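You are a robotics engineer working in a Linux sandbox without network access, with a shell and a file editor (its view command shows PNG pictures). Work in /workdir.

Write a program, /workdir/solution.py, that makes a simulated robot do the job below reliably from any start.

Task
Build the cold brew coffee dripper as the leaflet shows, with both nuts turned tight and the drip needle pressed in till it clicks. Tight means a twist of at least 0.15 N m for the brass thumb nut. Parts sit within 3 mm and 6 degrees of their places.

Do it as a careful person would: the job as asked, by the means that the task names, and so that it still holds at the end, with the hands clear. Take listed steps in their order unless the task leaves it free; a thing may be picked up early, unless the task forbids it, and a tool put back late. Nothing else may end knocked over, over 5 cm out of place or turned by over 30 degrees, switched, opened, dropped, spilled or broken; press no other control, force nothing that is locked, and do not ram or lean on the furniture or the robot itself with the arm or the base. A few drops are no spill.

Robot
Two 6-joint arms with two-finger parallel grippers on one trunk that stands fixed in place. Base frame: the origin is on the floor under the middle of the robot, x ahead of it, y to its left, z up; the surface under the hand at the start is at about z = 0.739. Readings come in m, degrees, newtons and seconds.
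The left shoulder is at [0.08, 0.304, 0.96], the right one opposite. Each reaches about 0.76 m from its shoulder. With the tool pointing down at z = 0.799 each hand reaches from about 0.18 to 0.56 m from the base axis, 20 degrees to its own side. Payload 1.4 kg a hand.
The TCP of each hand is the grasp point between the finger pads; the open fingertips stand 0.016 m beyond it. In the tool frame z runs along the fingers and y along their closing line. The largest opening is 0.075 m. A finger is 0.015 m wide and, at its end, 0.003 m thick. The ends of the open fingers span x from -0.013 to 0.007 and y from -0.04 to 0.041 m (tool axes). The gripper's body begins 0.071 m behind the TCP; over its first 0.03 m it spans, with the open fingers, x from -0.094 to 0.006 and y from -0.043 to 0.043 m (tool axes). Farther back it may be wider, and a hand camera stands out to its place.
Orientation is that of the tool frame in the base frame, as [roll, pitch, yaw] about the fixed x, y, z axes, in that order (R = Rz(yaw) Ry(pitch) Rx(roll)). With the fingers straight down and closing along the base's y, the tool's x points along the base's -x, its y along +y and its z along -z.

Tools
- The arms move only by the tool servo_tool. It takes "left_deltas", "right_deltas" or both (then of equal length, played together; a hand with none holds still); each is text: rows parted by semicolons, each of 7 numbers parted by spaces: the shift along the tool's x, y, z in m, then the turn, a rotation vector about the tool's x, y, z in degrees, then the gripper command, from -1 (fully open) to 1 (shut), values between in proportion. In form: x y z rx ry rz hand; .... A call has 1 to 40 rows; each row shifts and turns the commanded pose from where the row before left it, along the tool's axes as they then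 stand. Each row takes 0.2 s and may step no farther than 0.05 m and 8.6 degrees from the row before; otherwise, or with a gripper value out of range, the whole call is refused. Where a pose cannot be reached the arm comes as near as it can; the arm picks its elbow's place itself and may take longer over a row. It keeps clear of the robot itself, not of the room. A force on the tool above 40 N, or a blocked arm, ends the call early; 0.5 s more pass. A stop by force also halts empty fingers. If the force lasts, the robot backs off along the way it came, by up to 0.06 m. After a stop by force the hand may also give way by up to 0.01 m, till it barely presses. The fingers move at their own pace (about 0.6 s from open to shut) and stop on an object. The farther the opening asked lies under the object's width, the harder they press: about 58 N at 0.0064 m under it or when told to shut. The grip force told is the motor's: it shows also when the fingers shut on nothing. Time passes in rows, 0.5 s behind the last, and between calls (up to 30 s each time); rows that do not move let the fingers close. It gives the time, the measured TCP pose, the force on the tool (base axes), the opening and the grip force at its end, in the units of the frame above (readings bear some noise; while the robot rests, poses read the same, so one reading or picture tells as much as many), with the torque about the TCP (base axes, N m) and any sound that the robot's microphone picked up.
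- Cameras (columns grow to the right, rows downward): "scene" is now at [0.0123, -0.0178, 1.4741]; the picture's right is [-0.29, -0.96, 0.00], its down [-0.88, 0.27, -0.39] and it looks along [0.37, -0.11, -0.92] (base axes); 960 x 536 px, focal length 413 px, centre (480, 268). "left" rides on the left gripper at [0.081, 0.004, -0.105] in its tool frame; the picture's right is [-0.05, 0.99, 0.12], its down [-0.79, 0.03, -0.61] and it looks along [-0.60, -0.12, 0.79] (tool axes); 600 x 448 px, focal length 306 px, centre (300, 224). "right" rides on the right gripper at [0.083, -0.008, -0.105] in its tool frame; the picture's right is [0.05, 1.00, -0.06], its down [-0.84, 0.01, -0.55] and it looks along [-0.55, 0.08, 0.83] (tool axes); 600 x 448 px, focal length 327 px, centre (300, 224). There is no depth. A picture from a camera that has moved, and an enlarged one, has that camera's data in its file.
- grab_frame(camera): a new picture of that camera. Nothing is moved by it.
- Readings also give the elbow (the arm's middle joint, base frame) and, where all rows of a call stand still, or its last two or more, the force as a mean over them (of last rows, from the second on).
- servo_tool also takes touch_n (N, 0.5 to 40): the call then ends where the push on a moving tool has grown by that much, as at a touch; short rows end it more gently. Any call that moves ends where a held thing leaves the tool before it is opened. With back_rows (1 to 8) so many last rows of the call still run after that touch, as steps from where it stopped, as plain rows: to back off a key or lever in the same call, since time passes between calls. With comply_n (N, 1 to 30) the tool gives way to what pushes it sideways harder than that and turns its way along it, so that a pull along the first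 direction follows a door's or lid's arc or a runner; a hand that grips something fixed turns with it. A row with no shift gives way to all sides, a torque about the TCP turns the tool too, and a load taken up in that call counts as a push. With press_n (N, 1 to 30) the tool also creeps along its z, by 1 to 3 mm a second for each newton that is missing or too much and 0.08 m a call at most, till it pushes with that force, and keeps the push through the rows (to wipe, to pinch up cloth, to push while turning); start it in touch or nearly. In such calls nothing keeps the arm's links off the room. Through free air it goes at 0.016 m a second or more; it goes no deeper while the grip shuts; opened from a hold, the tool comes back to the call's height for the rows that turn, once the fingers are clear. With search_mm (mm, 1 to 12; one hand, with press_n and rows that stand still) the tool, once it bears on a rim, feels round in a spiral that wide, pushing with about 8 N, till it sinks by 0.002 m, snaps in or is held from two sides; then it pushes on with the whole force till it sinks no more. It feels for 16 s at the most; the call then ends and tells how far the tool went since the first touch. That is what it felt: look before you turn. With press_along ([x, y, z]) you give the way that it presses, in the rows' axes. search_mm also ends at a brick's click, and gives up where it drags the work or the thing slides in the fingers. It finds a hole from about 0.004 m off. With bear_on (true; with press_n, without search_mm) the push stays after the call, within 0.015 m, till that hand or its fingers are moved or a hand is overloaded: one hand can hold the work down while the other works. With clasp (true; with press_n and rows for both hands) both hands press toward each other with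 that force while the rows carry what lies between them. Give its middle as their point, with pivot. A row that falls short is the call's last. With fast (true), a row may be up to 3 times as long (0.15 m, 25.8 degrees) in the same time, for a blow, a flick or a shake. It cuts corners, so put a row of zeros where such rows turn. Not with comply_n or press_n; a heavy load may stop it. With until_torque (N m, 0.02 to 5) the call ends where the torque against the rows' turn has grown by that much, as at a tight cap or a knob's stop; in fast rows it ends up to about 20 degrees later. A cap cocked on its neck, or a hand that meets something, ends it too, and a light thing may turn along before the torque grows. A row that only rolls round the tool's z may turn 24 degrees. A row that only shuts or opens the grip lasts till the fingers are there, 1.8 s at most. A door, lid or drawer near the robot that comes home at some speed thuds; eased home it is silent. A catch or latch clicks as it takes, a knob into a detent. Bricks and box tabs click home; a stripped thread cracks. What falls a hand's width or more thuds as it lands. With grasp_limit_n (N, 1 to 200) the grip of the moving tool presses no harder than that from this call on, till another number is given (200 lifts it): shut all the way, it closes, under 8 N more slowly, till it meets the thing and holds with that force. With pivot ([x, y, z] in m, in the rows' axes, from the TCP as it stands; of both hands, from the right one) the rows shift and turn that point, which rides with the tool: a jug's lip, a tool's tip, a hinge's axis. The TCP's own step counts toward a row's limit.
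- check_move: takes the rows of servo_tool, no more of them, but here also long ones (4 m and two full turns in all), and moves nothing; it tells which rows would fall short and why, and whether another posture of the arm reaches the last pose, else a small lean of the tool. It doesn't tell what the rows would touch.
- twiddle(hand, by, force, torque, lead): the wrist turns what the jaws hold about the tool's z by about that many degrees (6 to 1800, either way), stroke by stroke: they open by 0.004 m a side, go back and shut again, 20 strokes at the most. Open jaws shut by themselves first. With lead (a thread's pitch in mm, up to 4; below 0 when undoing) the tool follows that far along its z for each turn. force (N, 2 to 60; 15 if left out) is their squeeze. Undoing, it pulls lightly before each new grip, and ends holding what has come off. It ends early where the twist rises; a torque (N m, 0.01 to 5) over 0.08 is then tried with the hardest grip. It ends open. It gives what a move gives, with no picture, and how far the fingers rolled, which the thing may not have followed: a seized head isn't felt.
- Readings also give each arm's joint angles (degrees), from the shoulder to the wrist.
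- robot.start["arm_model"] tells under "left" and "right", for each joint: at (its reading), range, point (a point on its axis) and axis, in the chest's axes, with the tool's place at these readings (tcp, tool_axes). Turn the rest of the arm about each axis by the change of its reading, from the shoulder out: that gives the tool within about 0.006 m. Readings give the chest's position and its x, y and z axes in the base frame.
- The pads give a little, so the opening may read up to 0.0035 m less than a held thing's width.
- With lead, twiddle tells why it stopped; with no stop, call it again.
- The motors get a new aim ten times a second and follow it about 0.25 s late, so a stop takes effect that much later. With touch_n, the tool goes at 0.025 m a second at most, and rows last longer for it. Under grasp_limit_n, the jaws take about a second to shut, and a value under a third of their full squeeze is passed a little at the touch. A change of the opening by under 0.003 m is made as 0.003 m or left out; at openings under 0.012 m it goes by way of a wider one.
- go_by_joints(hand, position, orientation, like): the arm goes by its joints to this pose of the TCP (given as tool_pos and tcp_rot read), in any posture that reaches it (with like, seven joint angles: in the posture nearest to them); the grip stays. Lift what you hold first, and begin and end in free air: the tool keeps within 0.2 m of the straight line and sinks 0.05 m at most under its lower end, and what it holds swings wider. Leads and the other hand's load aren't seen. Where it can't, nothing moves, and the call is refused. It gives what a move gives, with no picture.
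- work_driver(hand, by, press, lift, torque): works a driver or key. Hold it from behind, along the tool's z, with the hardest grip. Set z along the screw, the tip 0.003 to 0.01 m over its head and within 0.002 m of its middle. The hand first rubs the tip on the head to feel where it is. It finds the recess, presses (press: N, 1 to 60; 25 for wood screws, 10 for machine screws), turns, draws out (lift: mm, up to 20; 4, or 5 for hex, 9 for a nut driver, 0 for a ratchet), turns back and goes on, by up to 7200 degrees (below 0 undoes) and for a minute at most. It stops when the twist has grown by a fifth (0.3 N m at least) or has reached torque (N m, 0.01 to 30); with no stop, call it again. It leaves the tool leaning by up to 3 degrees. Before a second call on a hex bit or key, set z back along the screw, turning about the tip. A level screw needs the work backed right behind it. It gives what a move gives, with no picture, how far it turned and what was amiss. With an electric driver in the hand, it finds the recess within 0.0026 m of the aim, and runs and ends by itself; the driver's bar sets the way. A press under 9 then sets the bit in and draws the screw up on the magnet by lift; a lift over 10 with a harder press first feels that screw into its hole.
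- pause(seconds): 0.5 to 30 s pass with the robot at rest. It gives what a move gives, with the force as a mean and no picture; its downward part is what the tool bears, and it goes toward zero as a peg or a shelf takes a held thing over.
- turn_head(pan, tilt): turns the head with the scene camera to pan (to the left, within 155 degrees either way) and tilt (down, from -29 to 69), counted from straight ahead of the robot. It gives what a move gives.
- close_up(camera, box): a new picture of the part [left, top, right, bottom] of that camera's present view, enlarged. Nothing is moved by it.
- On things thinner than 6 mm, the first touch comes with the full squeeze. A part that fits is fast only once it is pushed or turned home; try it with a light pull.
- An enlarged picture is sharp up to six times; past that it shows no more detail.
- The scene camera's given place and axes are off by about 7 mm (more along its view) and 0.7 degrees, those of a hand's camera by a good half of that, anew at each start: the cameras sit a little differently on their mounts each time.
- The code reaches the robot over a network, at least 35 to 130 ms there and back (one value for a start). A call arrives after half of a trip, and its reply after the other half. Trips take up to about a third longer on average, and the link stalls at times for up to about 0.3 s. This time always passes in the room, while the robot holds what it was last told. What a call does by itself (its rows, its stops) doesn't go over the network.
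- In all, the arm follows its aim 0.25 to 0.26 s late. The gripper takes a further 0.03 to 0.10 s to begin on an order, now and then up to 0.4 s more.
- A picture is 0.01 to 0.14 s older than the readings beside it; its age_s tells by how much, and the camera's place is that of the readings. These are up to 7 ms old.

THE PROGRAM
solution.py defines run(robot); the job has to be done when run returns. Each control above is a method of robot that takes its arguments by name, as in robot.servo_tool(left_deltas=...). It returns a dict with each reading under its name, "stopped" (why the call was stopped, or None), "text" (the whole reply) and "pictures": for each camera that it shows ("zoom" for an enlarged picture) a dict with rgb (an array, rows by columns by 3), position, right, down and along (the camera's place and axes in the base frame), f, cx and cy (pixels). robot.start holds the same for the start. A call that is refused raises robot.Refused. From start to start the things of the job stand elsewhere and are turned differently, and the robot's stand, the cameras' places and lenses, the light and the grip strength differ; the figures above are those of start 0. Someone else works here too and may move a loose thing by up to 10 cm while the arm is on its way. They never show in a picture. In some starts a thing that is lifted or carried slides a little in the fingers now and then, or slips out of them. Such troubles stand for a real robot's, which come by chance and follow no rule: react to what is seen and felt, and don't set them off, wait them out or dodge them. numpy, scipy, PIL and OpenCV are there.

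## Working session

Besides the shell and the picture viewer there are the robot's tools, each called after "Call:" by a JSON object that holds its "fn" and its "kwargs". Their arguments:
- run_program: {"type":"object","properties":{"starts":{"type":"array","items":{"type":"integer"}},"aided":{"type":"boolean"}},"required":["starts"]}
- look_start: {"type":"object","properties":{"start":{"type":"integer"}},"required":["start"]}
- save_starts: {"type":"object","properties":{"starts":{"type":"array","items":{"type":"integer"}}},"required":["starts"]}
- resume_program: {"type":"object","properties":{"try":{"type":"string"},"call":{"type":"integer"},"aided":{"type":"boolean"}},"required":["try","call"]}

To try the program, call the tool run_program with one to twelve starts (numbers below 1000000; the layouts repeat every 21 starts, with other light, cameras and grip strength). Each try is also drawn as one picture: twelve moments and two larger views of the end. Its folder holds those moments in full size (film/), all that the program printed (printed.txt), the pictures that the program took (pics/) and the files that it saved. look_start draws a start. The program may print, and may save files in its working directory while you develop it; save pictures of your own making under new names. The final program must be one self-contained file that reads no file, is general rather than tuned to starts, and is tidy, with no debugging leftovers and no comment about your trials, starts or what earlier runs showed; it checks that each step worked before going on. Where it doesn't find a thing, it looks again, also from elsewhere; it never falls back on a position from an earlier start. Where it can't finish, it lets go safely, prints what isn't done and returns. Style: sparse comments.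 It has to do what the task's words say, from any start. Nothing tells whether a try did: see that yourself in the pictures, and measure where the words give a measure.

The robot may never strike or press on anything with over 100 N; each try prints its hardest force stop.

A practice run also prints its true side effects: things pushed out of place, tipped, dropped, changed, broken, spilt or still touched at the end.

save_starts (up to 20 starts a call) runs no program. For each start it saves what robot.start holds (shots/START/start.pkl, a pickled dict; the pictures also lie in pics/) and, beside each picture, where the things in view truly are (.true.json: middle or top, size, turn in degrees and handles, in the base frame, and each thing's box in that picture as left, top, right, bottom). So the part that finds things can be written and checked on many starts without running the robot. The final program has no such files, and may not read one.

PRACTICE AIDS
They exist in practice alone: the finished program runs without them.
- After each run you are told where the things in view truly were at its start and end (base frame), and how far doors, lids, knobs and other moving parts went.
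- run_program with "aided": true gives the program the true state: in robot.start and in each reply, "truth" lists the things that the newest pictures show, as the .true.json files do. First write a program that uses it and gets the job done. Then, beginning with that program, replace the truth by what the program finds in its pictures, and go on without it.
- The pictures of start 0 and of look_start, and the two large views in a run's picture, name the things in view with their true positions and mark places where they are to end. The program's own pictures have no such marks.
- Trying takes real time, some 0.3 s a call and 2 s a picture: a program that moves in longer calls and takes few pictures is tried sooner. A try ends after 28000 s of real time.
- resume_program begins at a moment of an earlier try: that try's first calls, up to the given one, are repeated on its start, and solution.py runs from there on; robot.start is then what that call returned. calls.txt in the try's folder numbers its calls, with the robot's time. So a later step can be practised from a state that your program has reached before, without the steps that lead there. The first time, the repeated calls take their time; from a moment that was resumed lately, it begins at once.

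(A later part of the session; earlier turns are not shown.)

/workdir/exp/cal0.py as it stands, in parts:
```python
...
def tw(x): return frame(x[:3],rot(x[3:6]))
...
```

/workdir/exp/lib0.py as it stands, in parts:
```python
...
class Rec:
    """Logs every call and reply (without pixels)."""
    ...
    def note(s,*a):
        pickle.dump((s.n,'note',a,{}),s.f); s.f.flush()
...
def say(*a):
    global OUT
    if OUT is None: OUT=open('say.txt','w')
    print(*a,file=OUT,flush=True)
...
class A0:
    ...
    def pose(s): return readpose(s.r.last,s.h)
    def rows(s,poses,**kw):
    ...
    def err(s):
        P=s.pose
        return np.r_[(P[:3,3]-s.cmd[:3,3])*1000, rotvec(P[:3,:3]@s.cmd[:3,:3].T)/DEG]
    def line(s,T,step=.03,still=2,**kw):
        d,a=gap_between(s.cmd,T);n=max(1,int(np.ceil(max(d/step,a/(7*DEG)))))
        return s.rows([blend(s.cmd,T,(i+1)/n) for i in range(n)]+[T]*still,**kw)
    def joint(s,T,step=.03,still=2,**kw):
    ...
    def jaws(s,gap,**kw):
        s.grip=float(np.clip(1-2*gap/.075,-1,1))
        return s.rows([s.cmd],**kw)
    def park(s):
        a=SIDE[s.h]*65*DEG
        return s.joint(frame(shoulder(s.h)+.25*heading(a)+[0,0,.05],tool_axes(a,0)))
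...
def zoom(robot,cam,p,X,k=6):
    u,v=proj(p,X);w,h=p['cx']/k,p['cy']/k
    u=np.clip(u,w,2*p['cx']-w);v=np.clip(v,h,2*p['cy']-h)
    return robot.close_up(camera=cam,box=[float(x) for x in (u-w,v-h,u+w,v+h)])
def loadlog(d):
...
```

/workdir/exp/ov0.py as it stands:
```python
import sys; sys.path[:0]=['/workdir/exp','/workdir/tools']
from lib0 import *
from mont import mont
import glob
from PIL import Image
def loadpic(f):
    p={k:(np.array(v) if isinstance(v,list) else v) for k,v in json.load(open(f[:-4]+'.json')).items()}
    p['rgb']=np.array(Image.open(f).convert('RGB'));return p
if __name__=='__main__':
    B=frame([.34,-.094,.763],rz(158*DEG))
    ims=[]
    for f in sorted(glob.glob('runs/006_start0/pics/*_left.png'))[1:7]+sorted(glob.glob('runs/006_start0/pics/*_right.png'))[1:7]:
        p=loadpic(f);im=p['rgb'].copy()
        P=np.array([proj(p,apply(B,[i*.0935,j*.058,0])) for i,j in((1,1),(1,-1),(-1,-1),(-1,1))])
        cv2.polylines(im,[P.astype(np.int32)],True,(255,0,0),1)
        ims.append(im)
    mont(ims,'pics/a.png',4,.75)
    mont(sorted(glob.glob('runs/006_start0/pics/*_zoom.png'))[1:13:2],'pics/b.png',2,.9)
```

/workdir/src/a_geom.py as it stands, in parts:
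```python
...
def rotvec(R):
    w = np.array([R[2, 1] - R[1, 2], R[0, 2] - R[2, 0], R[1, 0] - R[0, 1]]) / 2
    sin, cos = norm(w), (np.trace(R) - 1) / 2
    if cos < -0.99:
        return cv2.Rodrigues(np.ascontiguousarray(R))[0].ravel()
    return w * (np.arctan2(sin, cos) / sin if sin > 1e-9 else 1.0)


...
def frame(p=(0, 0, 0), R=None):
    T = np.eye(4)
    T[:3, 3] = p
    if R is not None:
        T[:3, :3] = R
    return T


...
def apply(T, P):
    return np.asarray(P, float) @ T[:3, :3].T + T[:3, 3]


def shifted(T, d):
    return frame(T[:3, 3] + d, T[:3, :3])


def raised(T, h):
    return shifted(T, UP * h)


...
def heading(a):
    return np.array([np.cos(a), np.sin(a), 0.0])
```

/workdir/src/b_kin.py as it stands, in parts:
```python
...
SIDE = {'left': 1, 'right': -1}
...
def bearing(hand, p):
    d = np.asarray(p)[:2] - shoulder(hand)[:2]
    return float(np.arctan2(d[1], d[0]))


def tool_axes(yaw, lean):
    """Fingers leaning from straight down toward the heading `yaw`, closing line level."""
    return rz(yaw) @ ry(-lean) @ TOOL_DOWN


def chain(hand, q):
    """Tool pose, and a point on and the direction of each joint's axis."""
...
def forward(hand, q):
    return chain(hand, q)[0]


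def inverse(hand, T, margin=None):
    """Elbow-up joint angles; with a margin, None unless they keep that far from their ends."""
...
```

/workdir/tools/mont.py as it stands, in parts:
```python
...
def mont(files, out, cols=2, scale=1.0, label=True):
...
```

View /workdir/pics/a.png

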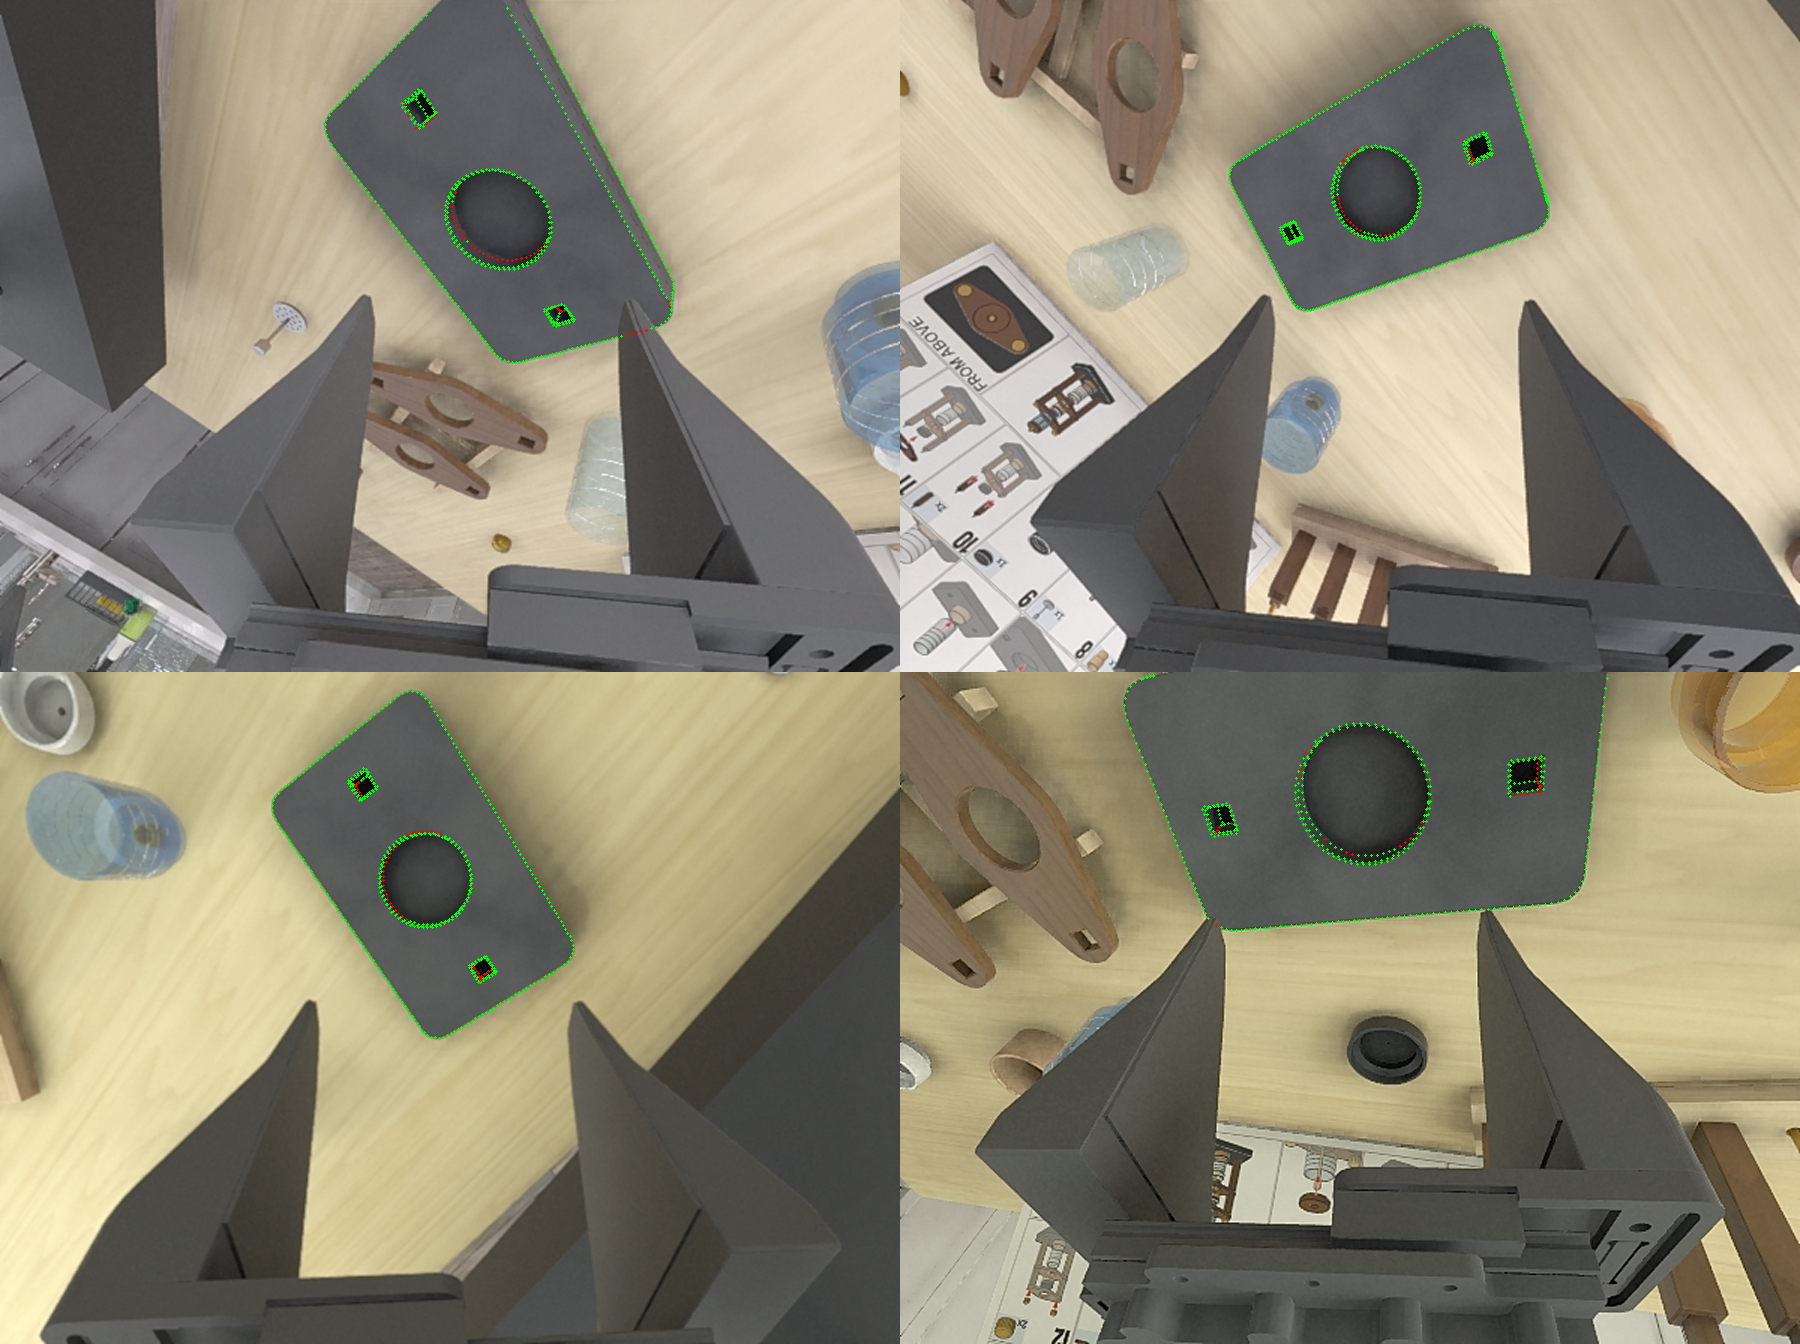

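```bash
cd /workdir; cat > exp/cal1.py <<'EOF'
import sys; sys.path[:0]=['/workdir/exp','/workdir/tools']
from cal0 import *
from scipy.optimize import least_squares
out=pickle.load(open('exp/cal0.pkl','rb'))
L=pickle.load(open('tools/layouts.pkl','rb'))
def gravity(h,q):
    T,P,A=chain(h,q)
    m=[(1.4,(P[1]+P[2])/2,1),(1.0,(P[2]+P[3])/2,2),(.45,(P[3]+P[4])/2,3),(.4,P[4],4),(.6,apply(T,[-.04,0,-.09]),5)]
    return np.array([sum(np.cross(c-P[j],[0,0,-9.81*w])@A[j] for w,c,k in m if k>=j) for j in range(6)])
for st in (0,2):
  b=[t for t in L[st] if 'base' in t['name']][0];Bc=frame(b['centre'])
  for h in SIDE:
    D=[o for o in out if o[0]==st and o[2]==h and o[7]>.7]
    Q=[inverse(h,o[3]) for o in D];G=[gravity(h,q) for q in Q]
    M=inv(D[0][3])@D[0][4]
    for use in (0,1):
      def res(x,raw=False):
        r=[]
        W=Bc@tw(x[12:18]*np.r_[.001,.001,.001,.0005,.0005,.01])@inv(Bc)
        for o,q,g in zip(D,Q,G):
            C=W@forward(h,q+x[:6]*2*DEG+use*x[18:24]*g*[0,.002,.002,.01,.01,.01])@M@tw(x[6:12]*np.r_[[.004]*3,[.4*DEG]*3])
            C[:3,3]=Bc[:3,3]+(C[:3,3]-Bc[:3,3])*(1+.003*x[24])
            E=inv(o[5])@C;e=np.r_[E[:3,3],rotvec(E[:3,:3])]
            if raw:
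                T,P,A=chain(h,q);J=np.r_[C[:3,:3].T@np.cross(A,C[:3,3]-P).T,C[:3,:3].T@A.T]
                dq=-np.linalg.solve(J.T@o[6]@J+np.eye(6)/(.5*DEG)**2,J.T@o[6]@e)
                pb=apply(inv(C),Bc[:3,3])
                r.append(np.r_[(apply(E,pb)-pb)*1000,e[3:]/DEG,dq/DEG,q/DEG,g[3:]])
            else:
                S=np.linalg.inv(o[6])+np.diag(np.r_[[.0005]*3,[.1*DEG]*3]**2)
                r.append(np.linalg.cholesky(np.linalg.inv(S)).T@e)
        return np.array(r) if raw else np.r_[np.concatenate(r),x]
      x=least_squares(res,np.zeros(25)).x
      R=res(x,True)
      print(st,h,len(D),use,'off',x[:6]*2,'cam',x[6:9]*4,x[9:12]*.4,'sag',x[18:24]*[0,.002,.002,.01,.01,.01]/DEG,'rms',R.std(0)[:12])
    if h=='right' and st==2: print(R)
EOF
python3 exp/cal1.py
```

```text
0 left 22 0 off [ 2.31  1.05  0.26  2.23 -3.05 -1.43] cam [-0.63 -0.43  1.84] [-0.06  0.09  0.17] sag [0. 0. 0. 0. 0. 0.] rms [0.83 0.75 0.92 0.54 0.33 0.38 0.22 0.15 0.17 0.17 0.26 0.23]
0 left 22 1 off [ 2.31  1.43  0.19  2.46 -3.05 -1.45] cam [-0.51 -1.22  2.77] [-0.06  0.08  0.17] sag [-0.   -0.02 -0.09  0.59  0.23  0.15] rms [0.79 0.71 0.91 0.53 0.33 0.37 0.22 0.15 0.17 0.15 0.26 0.24]
0 right 22 0 off [ 0.02 -1.08  2.17 -2.96  0.64  3.43] cam [-1.31  1.57 -1.72] [-0.25  0.12 -0.06] sag [0. 0. 0. 0. 0. 0.] rms [0.76 0.74 0.79 0.36 0.32 0.18 0.13 0.22 0.26 0.26 0.13 0.18]
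0 right 22 1 off [ 0.   -1.7   1.62 -2.36  0.64  3.42] cam [-1.29  0.85 -0.69] [-0.24  0.14 -0.05] sag [0.   0.06 0.03 1.02 0.01 0.05] rms [0.68 0.54 0.55 0.36 0.31 0.18 0.14 0.22 0.25 0.22 0.13 0.19]
2 left 22 0 off [ 0.14  0.    1.03 -1.12 -0.95 -4.34] cam [-1.12  3.38 -4.12] [-0.03  0.13  0.38] sag [0. 0. 0. 0. 0. 0.] rms [0.78 1.09 0.74 0.27 0.26 0.18 0.16 0.16 0.16 0.13 0.15 0.23]
2 left 22 1 off [ 0.13  0.13  0.19 -1.   -0.93 -4.29] cam [-1.1   3.25 -4.12] [-0.06  0.13  0.38] sag [ 0.    0.    0.12  0.22 -0.46  0.14] rms [0.72 1.09 0.73 0.27 0.25 0.18 0.15 0.16 0.16 0.12 0.14 0.23]
2 right 21 0 off [-1.73  1.11 -1.11  4.93 -0.56  3.98] cam [ 3.99  1.12 -3.13] [ 0.05  0.11 -0.21] sag [0. 0. 0. 0. 0. 0.] rms [1.4  0.85 1.32 0.41 0.51 0.33 0.16 0.21 0.34 0.31 0.15 0.17]
2 right 21 1 off [-1.7   3.6  -2.88  5.55 -0.57  3.98] cam [ 3.78 -0.35 -1.16] [-0.    0.1  -0.22] sag [-0.   -0.15  0.02  0.84 -0.27  0.18] rms [1.07 0.93 1.31 0.42 0.47 0.33 0.16 0.22 0.33 0.32 0.15 0.18]
[[ -0.73   0.05  -2.23  -0.37   0.9    0.35   0.28   0.13   0.3   -0.23  -0.18  -0.3   67.85  38.78  59.11  81.24 -21.26  52.21   0.01   0.18  -0.01]
 [  0.46  -0.52  -1.41   0.82   0.99   1.03   0.41  -0.3    0.63  -0.61  -0.49  -0.2   49.68  39.07  56.76  78.69  -0.09  13.86   0.11   0.01  -0.  ]
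 [ -1.64  -0.18   0.65  -0.43  -0.53  -0.53   0.19   0.18  -0.57   0.68  -0.2   -0.16  47.29  49.33  55.15  72.34   9.59  44.71   0.06  -0.06   0.  ]
 [ -1.25   0.13  -1.07  -0.38   0.03  -0.05   0.28   0.15   0.01   0.07  -0.22  -0.31  57.21  33.23  69.89  70.03  -7.09  57.2    0.15   0.07  -0.  ]
 [ -2.23   0.28  -1.06  -0.33   0.03  -0.     0.06  -0.08   0.29   0.03  -0.07  -0.1   58.14  18.29  92.07  56.    -8.35  89.13   0.31   0.09  -0.01]
 [ -0.18  -0.52   0.38  -0.08  -0.53  -0.07   0.06   0.1   -0.34   0.35  -0.04   0.23  50.38  37.1   73.19  60.78   4.25  54.72   0.19  -0.01  -0.  ]
 [  0.4    0.86   1.3    0.47  -0.01   0.1    0.34  -0.22   0.15   0.07  -0.28  -0.27  41.98  47.15  49.44  82.01   5.74 -69.89   0.02  -0.07   0.  ]
 [  1.7    0.24  -0.29  -0.19   0.32   0.05   0.03   0.14  -0.12  -0.    -0.34  -0.11  49.15  43.95  58.68  71.89   1.48   6.02   0.1   -0.01   0.  ]
 [ -0.43  -0.51  -0.7    0.3    0.05   0.4    0.12  -0.16   0.26  -0.28  -0.03   0.1   45.06  24.15  81.71  61.84   6.01  16.55   0.26  -0.04   0.  ]
 [ -0.13  -0.41   1.33   0.44  -0.58   0.14   0.24  -0.35   0.14  -0.01  -0.25   0.06  37.08  25.62  77.12  68.09  13.55 -86.62   0.21  -0.13   0.  ]
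 [  0.86  -0.27   2.1    0.25  -0.22  -0.56  -0.24   0.37  -0.97   0.69   0.08  -0.08  44.68  37.58  68.22  69.41  12.95  83.08   0.11  -0.08  -0.  ]
 [  1.52  -0.28   0.42   0.27   0.23   0.25  -0.12  -0.14   0.16  -0.16  -0.08   0.13  47.84  39.09  68.2   63.9    4.53  15.48   0.18  -0.03   0.  ]
 [  0.73   1.82  -0.69  -0.54   0.31  -0.22   0.03   0.27  -0.02  -0.16  -0.37  -0.32  64.1   44.05  62.62  72.12 -16.09  64.86   0.02   0.14  -0.  ]
 [  0.5    0.     2.03   0.37   0.29   0.04   0.17  -0.31  -0.12   0.37  -0.31  -0.27  26.7   48.49  66.72  70.08  29.08 -74.44  -0.12  -0.24   0.  ]
 [ -1.25   0.46   0.84   0.74  -0.31   0.13   0.32  -0.21  -0.12  -0.06  -0.29  -0.34  24.82  41.15  69.58  72.06  30.15 -72.14  -0.07  -0.24   0.  ]
 [ -0.35   2.52  -2.31  -0.4    0.71   0.15   0.03   0.24   0.33  -0.33  -0.24  -0.21  64.14  37.6   67.15  71.16 -16.62  52.71   0.08   0.15  -0.01]
 [ -0.31  -1.31   1.02   0.48  -0.12   0.4    0.22  -0.2   -0.14   0.14  -0.42   0.16  39.86  41.37  67.16  67.77   7.75 -65.63   0.08  -0.08   0.  ]
 [  2.27   0.46  -1.87  -0.1    0.85   0.1    0.06   0.27   0.02  -0.44  -0.43  -0.32  62.83  50.29  52.72  75.99 -16.23  33.41   0.     0.14  -0.01]
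 [  0.06  -0.11   0.75   0.41   0.12   0.49   0.38  -0.23   0.12   0.01  -0.46  -0.07  42.84  25.6   77.56  66.25   7.05 -34.8    0.23  -0.07   0.  ]
 [  0.36  -1.69   0.11   0.36   0.28   0.1    0.14  -0.13  -0.02  -0.07  -0.29  -0.22  49.44  32.47  65.62  73.5   -0.23 -19.45   0.17  -0.01   0.  ]
 [  0.24   1.24  -1.45  -0.43   0.81  -0.06   0.01   0.12   0.22  -0.27  -0.12  -0.33  66.53  38.41  61.04  78.75 -19.3   66.03   0.03   0.17  -0.  ]]
```

```bash
cd /workdir
cat > solution.py <<'EOF'
import sys; sys.path.insert(0,'/workdir/exp')
from lib0 import *
OFF={'left':np.radians([2.31,1.05,.26,2.23,-3.05,-1.43]),'right':np.radians([.02,-1.08,2.17,-2.96,.64,3.43])}
def cm(h,T): return forward(h,inverse(h,T)-OFF[h])
def tr(h,T): return forward(h,inverse(h,T)+OFF[h])
def settle(a,T):
    a.line(T,.015)
    for i in range(2):
        a.line(T@inv(a.pose)@a.cmd)
def hz(robot,a,p,X,k):
    Y=apply(a.pose@inv(tr(a.h,a.pose)),X)
    zoom(robot,a.h,p,Y,k)
def run(robot):
    robot=Rec(robot)
    arms={h:A0(robot,h) for h in SIDE}
    for a in arms.values(): a.park()
    robot.turn_head(pan=0,tilt=60)
    robot.pause(seconds=1)
    ps=robot.grab_frame(camera='scene')['pictures']['scene']
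    # name, xy, top z, height, width, grasp depth, yaw, lean
    J={'left':[('lid',(.289,.312),.754,.015,.056,-.004,None,0),('cup',(.363,.232),.769,.03,.056,0,-100,0),('amber',(.333,.144),.798,.059,.05,.002,None,0),
        ('long',(.568,.194),.889,.145,.021,.03,-48,22),('short',(.647,.091),.841,.084,.021,.025,27-90,45),('needle',(.5415,.2285),.838,.094,.012,.004,None,30)],
       'right':[('filter',(.245,-.319),.785,.047,.012,-.003,None,0),('dish',(.278,-.606),.756,.017,.052,-.003,None,0),('nut',(.389,-.533),.754,.015,.023,-.004,None,0),
        ('beaker',(.513,-.195),.818,.079,.049,.005,None,12),('flask',(.511,-.013),.811,.072,.056,.008,None,24),('funnel',(.596,-.047),.76,.022,.052,0,None,30)]}
    for h in SIDE:
        a=arms[h];o=arms['left' if h=='right' else 'right']
        X=np.array([.35,.13*SIDE[h],.94]);b=bearing(o.h,X)
        R=tool_axes(b,52*DEG);C=X-.29*heading(b)
        o.joint(cm(o.h,frame(C-R@[.083,0,-.105],R)))
        po=robot.grab_frame(camera=o.h)['pictures'][o.h]
        for name,xy,top,H,W,dep,yaw,lean in J[h]:
            yaw=bearing(h,xy) if yaw is None else yaw*DEG
            G=frame([*xy,top-dep],tool_axes(yaw,lean*DEG))
            if inverse(h,cm(h,G),0.) is None or inverse(h,raised(G,.07),0.) is None: say(name,'unreachable'); continue
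            a.grip=-1 if W>.03 else -.1
            Hi=shifted(G,-.08*heading(yaw)*(lean>0));Hi[2,3]=.96 if name!='long' else .99
            a.joint(cm(h,Hi)); a.line(cm(h,raised(G,.06)))
            robot.note(name,'above'); robot.grab_frame(camera=h)
            settle(a,cm(h,raised(G,.03)));a.line(raised(a.cmd,-.03),.01)
            robot.note(name,'around'); robot.grab_frame(camera=h)
            r=a.jaws(0,grasp_limit_n=25); r=a.rows([a.cmd]*3)
            say(name,r[h+'_finger_gap'],r[h+'_grip_force'],a.err(),r[h+'_contact_force'])
            if r[h+'_finger_gap']<.005: a.jaws(.04);a.line(cm(h,Hi));continue
            down=a.cmd
            a.line(raised(a.cmd,.07),.01);a.line(cm(h,Hi))
            for k,dz in enumerate((.045,0,-.07)):
                P=frame(X+[0,0,dz+H/2-dep],tool_axes(bearing(h,X)+SIDE[h]*30*DEG,lean*DEG))
                a.joint(cm(h,P));P=tr(h,a.pose)
                robot.note(name,'side',k)
                hz(robot,o,po,P[:3,3]+[0,0,dep-H/2],min(6,.3/(H+.02)))
                if H>.08 and k==1:
                    hz(robot,o,po,P[:3,3]+[0,0,dep-H+.015],6)
                if k==1:
                    hz(robot,o,po,P[:3,3]+[0,0,.06],1.2)
            robot.note(name,'held'); robot.grab_frame(camera=h)
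            a.joint(cm(h,raised(P,.08)))
            a.joint(cm(h,Hi));a.line(raised(down,.03));r=a.line(raised(down,-.001),.004,touch_n=8)
            say(name,'down',a.err(),r[h+'_finger_gap'],r[h+'_contact_force'])
            a.jaws(min(.075,W+.02));a.line(raised(a.cmd,.06),.015);a.line(cm(h,Hi))
        a.park();o.park()
    a=arms['right'];h='right'
    B=frame([.34,-.094,.763],rz(158*DEG))
    G=frame(apply(B,[0,.043,.009]),tool_axes(-22*DEG,0))
    a.grip=-.3
    a.joint(cm(h,raised(G,.15)));settle(a,cm(h,raised(G,.02)));a.line(raised(a.cmd,-.02),.005)
    robot.note('base');robot.grab_frame(camera=h)
    r=a.jaws(0,grasp_limit_n=200);say('base',r['text'])
    for i in range(8):
        r=a.line(frame(a.cmd[:3,3]+[-.002,.011,0],rz(7*DEG)@a.cmd[:3,:3]),.004);say('drag',a.err(),r[h+'_contact_force'],r[h+'_ft_torque'],r[h+'_finger_gap'])
    for i in range(10):
        r=a.line(raised(a.cmd,.004),.004,still=4);say('lift',a.err(),r[h+'_mean force'],r[h+'_ft_torque'],r[h+'_finger_gap'])
    say([t for t in robot.grab_frame(camera='scene')['truth'] if 'base' in t['name']])
    a.line(raised(a.cmd,-.04),.004)
    a.jaws(.045);a.line(raised(a.cmd,.1));a.park()
EOF
```

```text
(no output)
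```

Call:
{"fn": "run_program", "kwargs": {"starts": [0], "aided": true}}

```text
start 0: the program crashed; ended at 226 s after 145 calls; force stops 0; side effects: ct sieve is still touched; picture: runs/007_start0/film.png
truly, at the start (base frame, m): dripper base middle [0.34, -0.094, 0.751], turned 158.0 degrees; long post middle [0.594, 0.16, 0.817], turned 37.0 degrees; short post middle [0.621, 0.126, 0.799], turned -153.0 degrees; long post middle [0.568, 0.194, 0.817], turned 132.0 degrees; short post middle [0.647, 0.091, 0.799], turned -153.0 degrees; dripper shelf middle [0.404, -0.267, 0.759], turned 22.0 degrees; dripper shelf middle [0.417, -0.369, 0.759], turned 7.0 degrees; cork cup middle [0.363, 0.232, 0.754], turned 92.0 degrees; coffee beaker middle [0.513, -0.195, 0.778], turned -154.0 degrees; beaker funnel middle [0.596, -0.047, 0.749], turned 152.0 degrees; amber grounds glass middle [0.333, 0.144, 0.768], turned -126.0 degrees; steel filter middle [0.245, -0.319, 0.762], turned -57.0 degrees; shower dish middle [0.278, -0.606, 0.747], turned -30.0 degrees; blue water flask middle [0.511, -0.013, 0.775], turned -23.0 degrees; flask lid middle [0.289, 0.312, 0.746], turned 169.0 degrees; brass thumb nut middle [0.389, -0.533, 0.746], turned 91.0 degrees
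truly, at the end (base frame, m): dripper base middle [0.34, -0.094, 0.751], turned 158.0 degrees; long post middle [0.595, 0.159, 0.817], turned 38.0 degrees; short post middle [0.621, 0.125, 0.799], turned -153.0 degrees; long post middle [0.501, 0.2, 0.749], turned -137.0 degrees; short post middle [0.647, 0.091, 0.799], turned -153.0 degrees; dripper shelf middle [0.404, -0.267, 0.759], turned 22.0 degrees; dripper shelf middle [0.417, -0.369, 0.759], turned 7.0 degrees; cork cup middle [0.373, 0.23, 0.754], turned 91.0 degrees; coffee beaker middle [0.513, -0.195, 0.778], turned -154.0 degrees; beaker funnel middle [0.596, -0.047, 0.749], turned 152.0 degrees; amber grounds glass middle [0.334, 0.144, 0.768], turned -125.0 degrees; steel filter middle [0.241, -0.318, 0.936], turned -57.0 degrees; shower dish middle [0.278, -0.606, 0.747], turned -30.0 degrees; blue water flask middle [0.511, -0.013, 0.775], turned -23.0 degrees; flask lid middle [0.269, 0.307, 0.746], turned 171.0 degrees; brass thumb nut middle [0.389, -0.533, 0.746], turned 91.0 degrees
Traceback (most recent call last):
  File "solution.py", line 48, in run
    a.joint(cm(h,P));P=tr(h,a.pose)
    ~~~~~~~^^^^^^^^^
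  File "/workdir/exp/lib0.py", line 55, in joint
    assert q1 is not None, inverse(s.h,T)/DEG
           ^^^^^^^^^^^^^^
AssertionError: [ 26.99  25.19  65.86  90.82  -0.64 -30.07]
```

```bash
cd /workdir; grep -v '^left_\|^chest\|^head' runs/007_start0/say.txt
```

```text
lid 0.0 11.2 [ 0.35  0.13  0.43 -0.28  0.03  0.32] [-0.8, -0.7, 0.3]
cup 0.0542 21.3 [ 0.36  0.63  0.7  -0.08  0.13  0.32] [-4.7, 2.6, 2.4]
cup down [-1.04  0.03  1.8  -0.08  0.13  0.32] 0.0542 [-1.4, -0.6, 3.7]
amber 0.0486 22.3 [-0.7   0.87  0.1  -0.17  0.27 -0.35] [-5.7, 3.8, 1.6]
amber down [-0.5  -0.03  1.4  -0.27  0.1  -0.05] 0.0486 [-1.0, -0.1, 3.3]
long 0.0197 22.3 [-1.33  0.56 -3.32  0.04  0.54 -0.3 ] [-4.7, 2.0, -0.2]
long down [-4.93  2.46 -0.22  0.25  1.21 -0.26] 0.0197 [5.2, -0.8, 2.9]
short unreachable
needle 0.0109 26.4 [-2.14  0.88  0.76  0.06  0.41 -0.58] [1.8, 0.2, 1.6]
STOP stopped in row 8 (left hand): the force on the tool changed by as much as was asked; the commanded pose now lies on the row's line, as far along as the tool got [12.26 -1.12 17.36 -0.64 -3.23  0.31]
needle down [0. 0. 0. 0. 0. 0.] 0.0107 [0.4, 0.4, -3.0]
filter 0.0102 25.9 [-0.15 -4.83  1.19 -0.8   0.35  0.67] [-1.8, -0.2, 3.2]
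```

```bash
cd /workdir; cat > exp/show.py <<'EOF'
import sys; sys.path[:0]=['/workdir/exp','/workdir/tools']
from cal0 import *
def tagged(d):
    out=[];tag=None;last=None
    for n,name,kw,r in loadlog(d):
        if name=='note': tag=kw;k=0
        if 'left_tool_pos' in r: last=r
        if 'file' in r and tag: out.append((tag+(k,),r['file'],last));k+=1
    return out
if __name__=='__main__':
    T={t:f for t,f,l in tagged('runs/007_start0')}
    mont([T[k] for k in [('lid','above',0),('lid','around',0),('cup','above',0),('cup','around',0),('cup','held',0),('amber','held',0),('long','held',0),('needle','held',0),('cup','side',1,1),('amber','side',1,1),('long','side',1,2),('needle','side',1,2)]],'pics/a.png',4,.8)
EOF
python3 exp/show.py
```

```text
(no output)
```

View /workdir/pics/a.png

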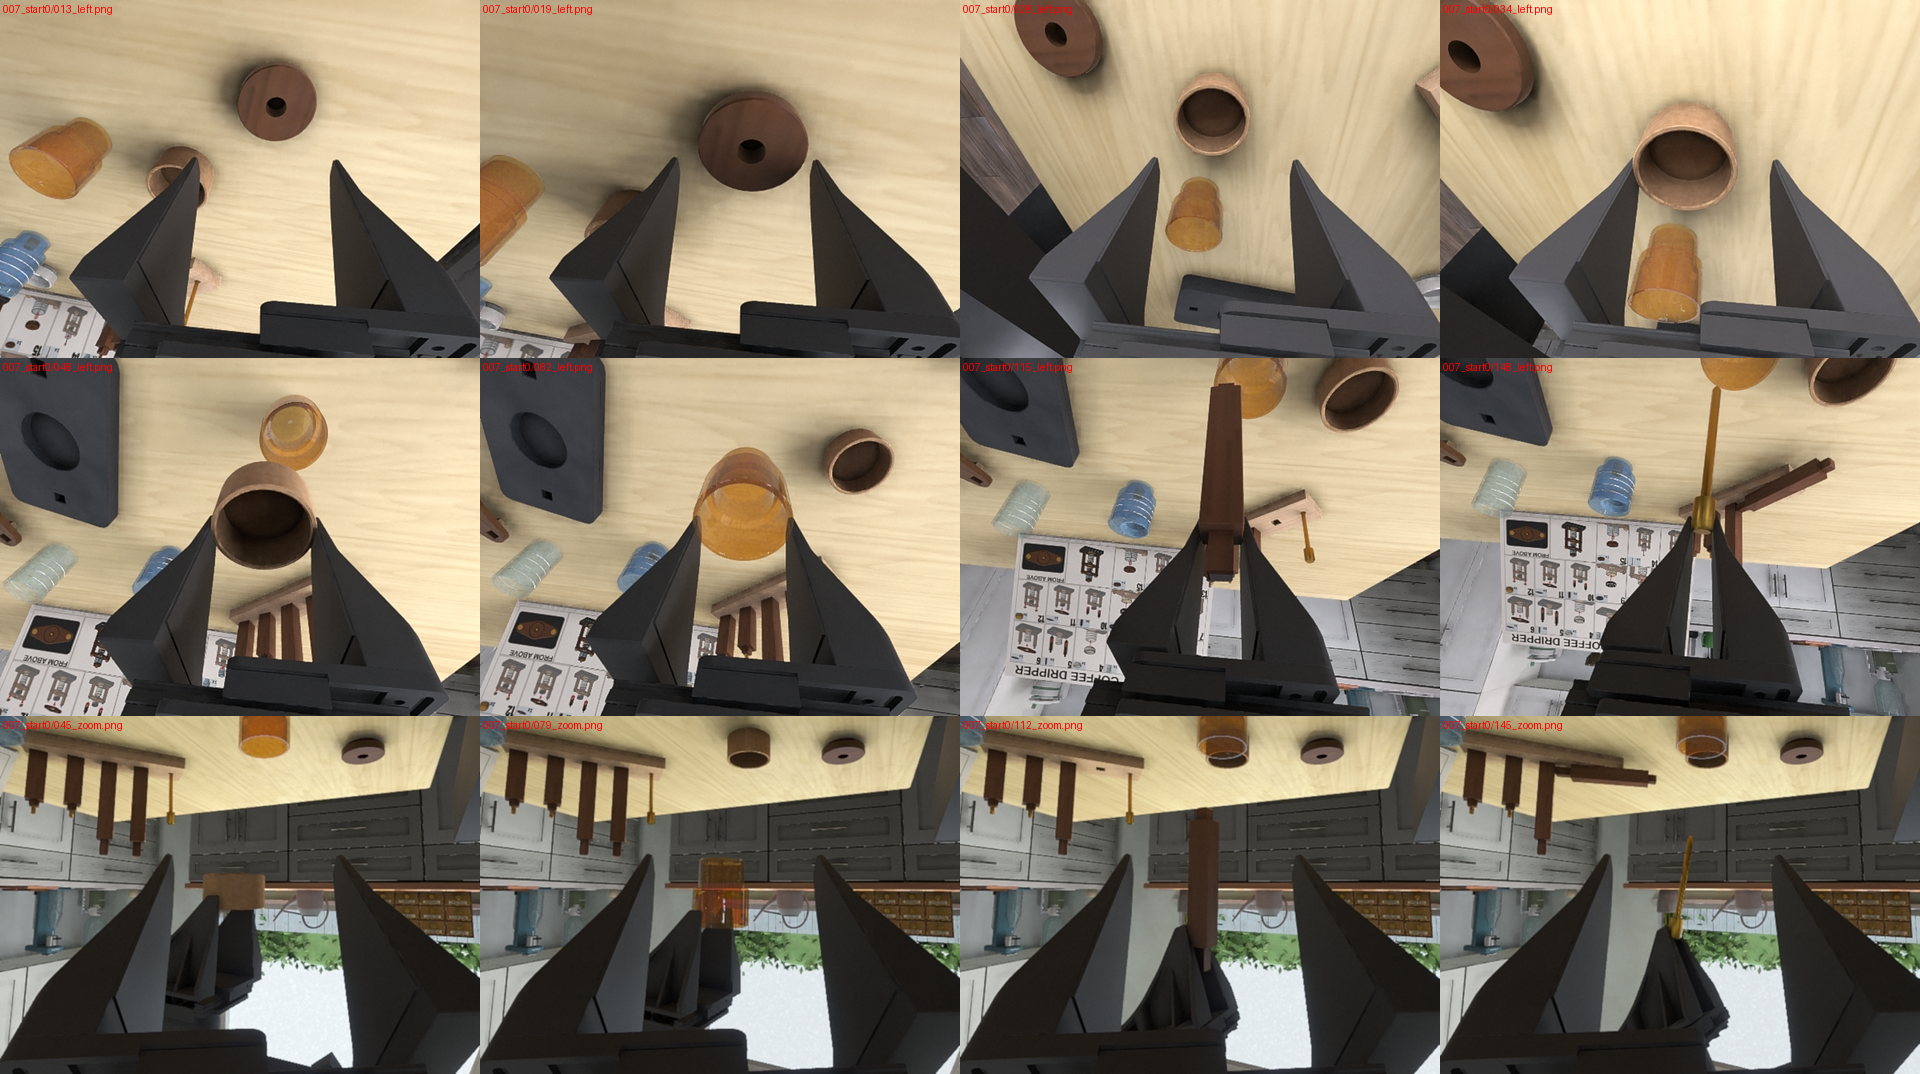

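```bash
cd /workdir; python3 - <<'EOF'
import sys; sys.path[:0]=['/workdir/exp','/workdir/tools']
from show import *
T={t:f for t,f,l in tagged('runs/007_start0')}
K=[('cup','side',0,0),('cup','side',2,0),('amber','side',0,0),('amber','side',1,0),('long','side',1,0),('long','side',1,1),('needle','side',1,0),('needle','side',1,1),('amber','side',2,0)]
mont([(255*(loadpic(T[k])['rgb'][::-1,::-1]/255)**.6).astype('u1') for k in K],'pics/a.png',3,1)
EOF
```

```text
(no output)
```

View /workdir/pics/a.png

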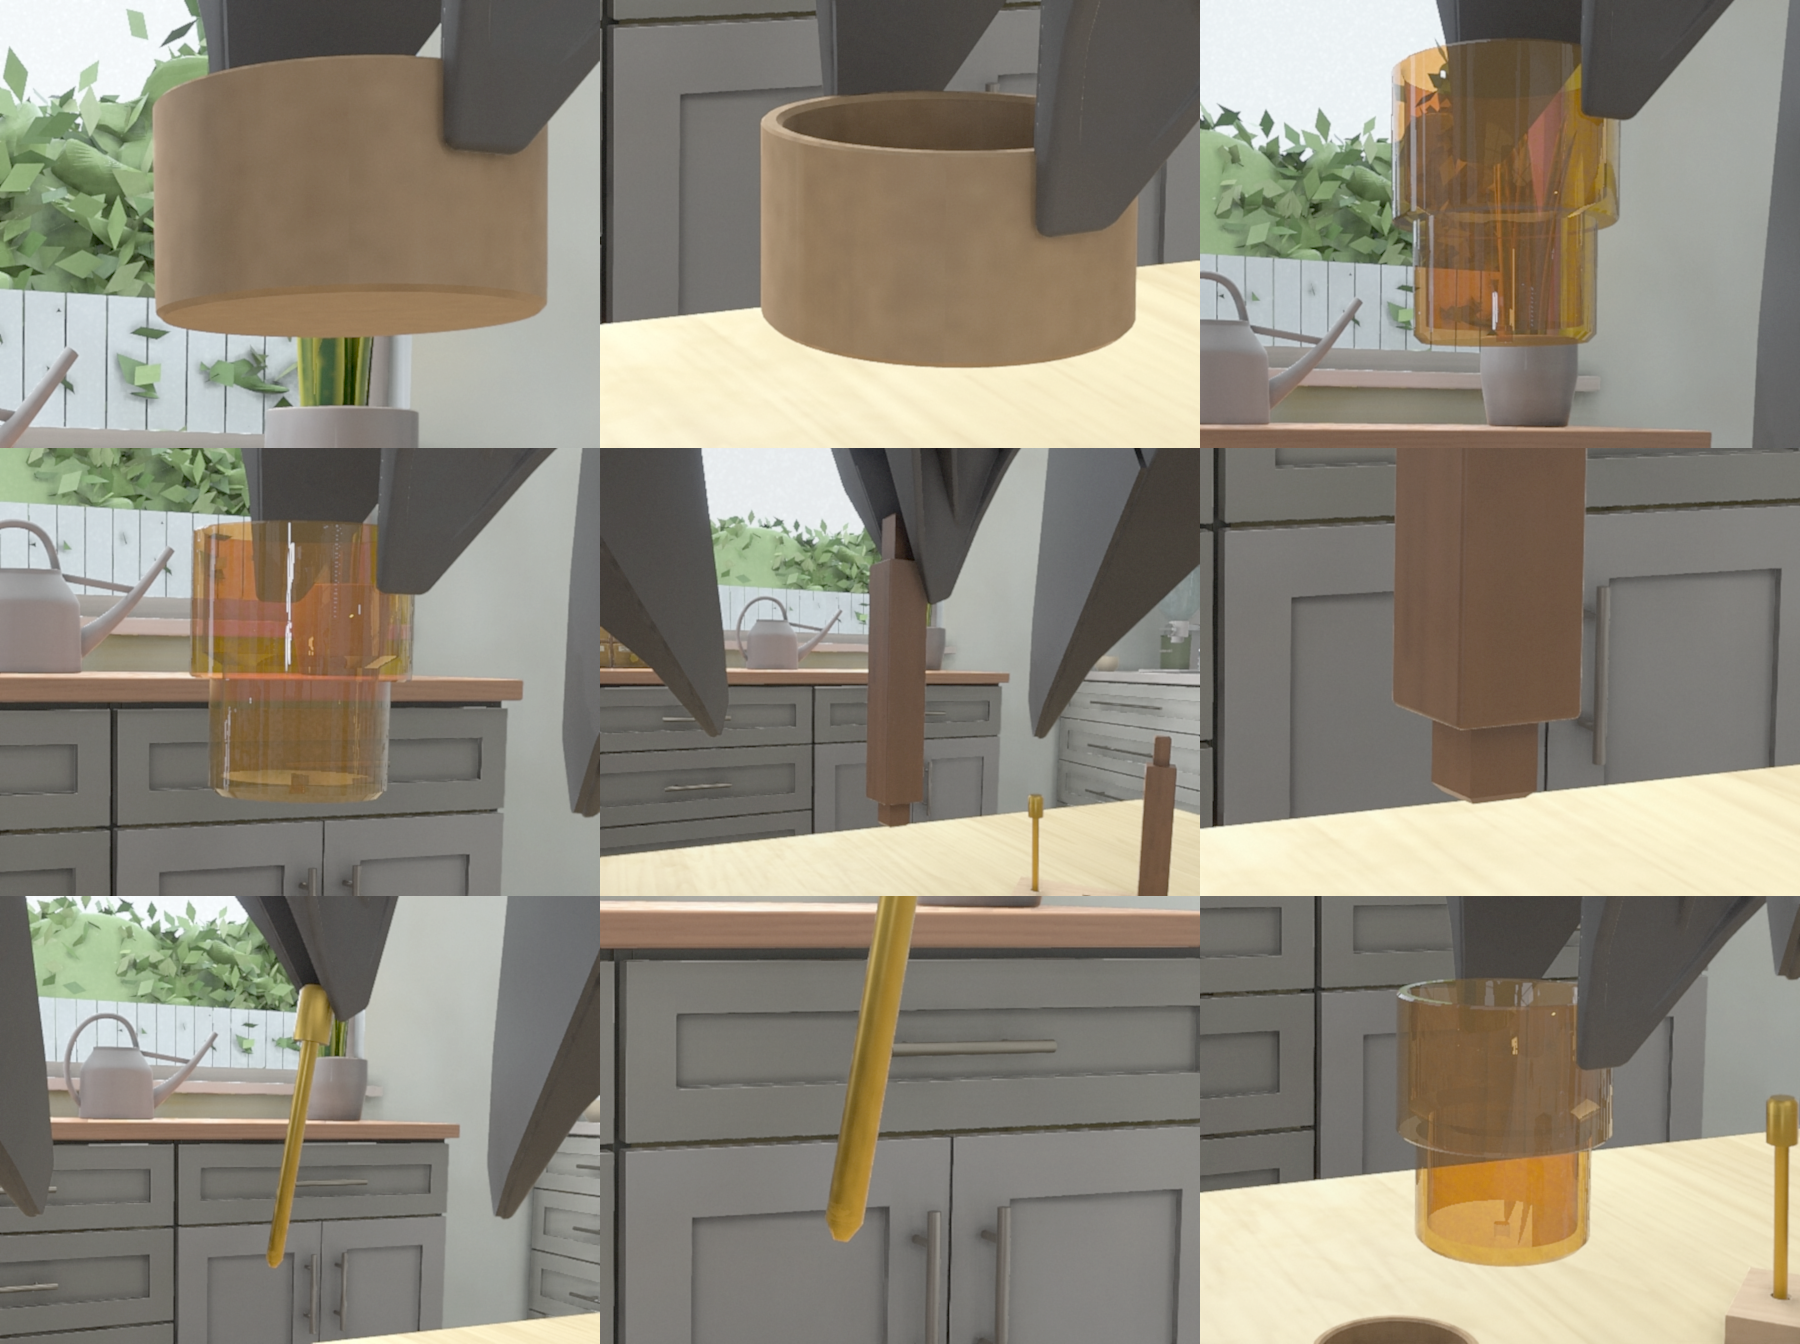

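```bash
cd /workdir; python3 - <<'EOF'
s=open('solution.py').read()
s=s.replace("""('cup',(.363,.232),.769,.03,.056,0,-100,0),('amber',(.333,.144),.798,.059,.05,.002,None,0),
        ('long',(.568,.194),.889,.145,.021,.03,-48,22),('short',(.647,.091),.841,.084,.021,.025,27-90,45),('needle',(.5415,.2285),.838,.094,.012,.004,None,30)]""","('short',(.647,.091),.841,.084,.021,.03,-20,45)]")
s=s.replace("G=frame([*xy,top-dep],tool_axes(yaw,lean*DEG))","G=frame([*xy,top-dep],tool_axes(yaw,lean*DEG))@frame([.009 if h=='left' else .003,0,0])")
s=s.replace("X=np.array([.35,.13*SIDE[h],.94])","X=np.array([.35,.13*SIDE[h],.915])")
s=s.replace("""        for name,xy,top""","""        for k,(dy,g) in enumerate(((90,.075),(0,.075),(0,0),(-90,0),(-90,.075))):
            P=frame(X+[0,0,-.06],tool_axes(b+np.pi+SIDE[h]*dy*DEG,0))
            P=shifted(P,.03*P[:3,0])
            if inverse(h,cm(h,P),0.) is None: continue
            a.grip=1-2*g/.075;a.joint(cm(h,P));robot.note('grip',h,k);hz(robot,o,po,X,1.3)
        a.joint(cm(h,frame([.28,.45*SIDE[h],.9],tool_axes(0,-20*DEG))))
        for g in (.075,.05,.025,0):
            a.jaws(g);robot.note('own',h,g);robot.grab_frame(camera=h)
        for name,xy,top""")
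open('solution.py','w').write(s)
EOF
```

```text
(no output)
```

Call:
{"fn": "run_program", "kwargs": {"starts": [0], "aided": true}}

```text
start 0: the program crashed; ended at 235 s after 150 calls; force stops 0; side effects: none; picture: runs/008_start0/film.png
truly, at the start (base frame, m): dripper base middle [0.34, -0.094, 0.751], turned 158.0 degrees; long post middle [0.594, 0.16, 0.817], turned 37.0 degrees; short post middle [0.621, 0.126, 0.799], turned -153.0 degrees; long post middle [0.568, 0.194, 0.817], turned 132.0 degrees; short post middle [0.647, 0.091, 0.799], turned -153.0 degrees; dripper shelf middle [0.404, -0.267, 0.759], turned 22.0 degrees; dripper shelf middle [0.417, -0.369, 0.759], turned 7.0 degrees; cork cup middle [0.363, 0.232, 0.754], turned 92.0 degrees; coffee beaker middle [0.513, -0.195, 0.778], turned -154.0 degrees; beaker funnel middle [0.596, -0.047, 0.749], turned 152.0 degrees; amber grounds glass middle [0.333, 0.144, 0.768], turned -126.0 degrees; steel filter middle [0.245, -0.319, 0.762], turned -57.0 degrees; shower dish middle [0.278, -0.606, 0.747], turned -30.0 degrees; blue water flask middle [0.511, -0.013, 0.775], turned -23.0 degrees; flask lid middle [0.289, 0.312, 0.746], turned 169.0 degrees; brass thumb nut middle [0.389, -0.533, 0.746], turned 91.0 degrees
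truly, at the end (base frame, m): dripper base middle [0.34, -0.094, 0.751], turned 158.0 degrees; long post middle [0.651, 0.166, 0.749], turned -115.0 degrees; short post middle [0.663, 0.104, 0.767], turned 8.0 degrees; long post middle [0.542, 0.163, 0.817], turned 144.0 degrees; short post middle [0.605, 0.001, 0.749], turned -142.0 degrees; dripper shelf middle [0.404, -0.267, 0.759], turned 22.0 degrees; dripper shelf middle [0.417, -0.369, 0.759], turned 7.0 degrees; coffee beaker middle [0.513, -0.195, 0.778], turned -154.0 degrees; beaker funnel middle [0.596, -0.047, 0.749], turned 152.0 degrees; steel filter middle [0.246, -0.318, 0.762], turned -57.0 degrees; shower dish middle [0.277, -0.607, 0.747], turned -31.0 degrees; blue water flask middle [0.511, -0.013, 0.775], turned -23.0 degrees; brass thumb nut middle [0.389, -0.533, 0.746], turned 91.0 degrees; brass thumb nut middle [0.585, -0.47, 0.746], turned -154.0 degrees; drip needle middle [0.512, 0.187, 0.79], turned -128.0 degrees; shelf rest middle [0.422, -0.338, 0.746], turned 4.0 degrees
Traceback (most recent call last):
  File "solution.py", line 44, in run
    a.joint(cm(h,Hi)); a.line(cm(h,raised(G,.06)))
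    ~~~~~~~^^^^^^^^^^
  File "/workdir/exp/lib0.py", line 55, in joint
    assert q1 is not None, inverse(s.h,T)/DEG
           ^^^^^^^^^^^^^^
AssertionError: [-35.33  42.78  50.02  89.06  -0.64  -3.43]
```

```bash
cd /workdir; grep -v '^left_\|^chest\|^head' runs/008_start0/say.txt
```

```text
lid 0.0542 22.4 [ 0.8   0.68  0.34  0.32  0.16 -0.44] [0.6, 0.5, 3.1]
lid down [-1.    1.28  1.24  0.2   0.45  0.25] 0.0542 [0.5, -0.5, 4.2]
short 0.0255 22.7 [ 1.87  0.49  2.49  0.25 -0.38  0.18] [-3.3, 1.4, 2.6]
STOP stopped in row 7 (left hand): the held thing left the tool; the commanded pose is now the measured one [-0.23 -2.81  2.89 -0.74 -0.22 -0.25]
short down [-2.33 -0.61  1.29 -0.33  0.49 -0.2 ] 0.0 [-3.8, 1.4, 1.8]
filter 0.0104 28.4 [-0.04 -2.82  2.41 -1.17  0.6   0.99] [2.2, -1.4, -0.3]
filter down [ 0.46 -3.62  2.91 -1.51  0.97  0.4 ] 0.0102 [-0.3, 0.5, 2.5]
dish 0.0519 21.9 [ 3.83 -3.72  7.38 -1.33  0.64  0.48] [3.6, -4.8, 2.0]
dish down [ 3.33 -3.92  8.48 -1.09  1.02  0.3 ] 0.0519 [-0.6, 0.7, 2.3]
```

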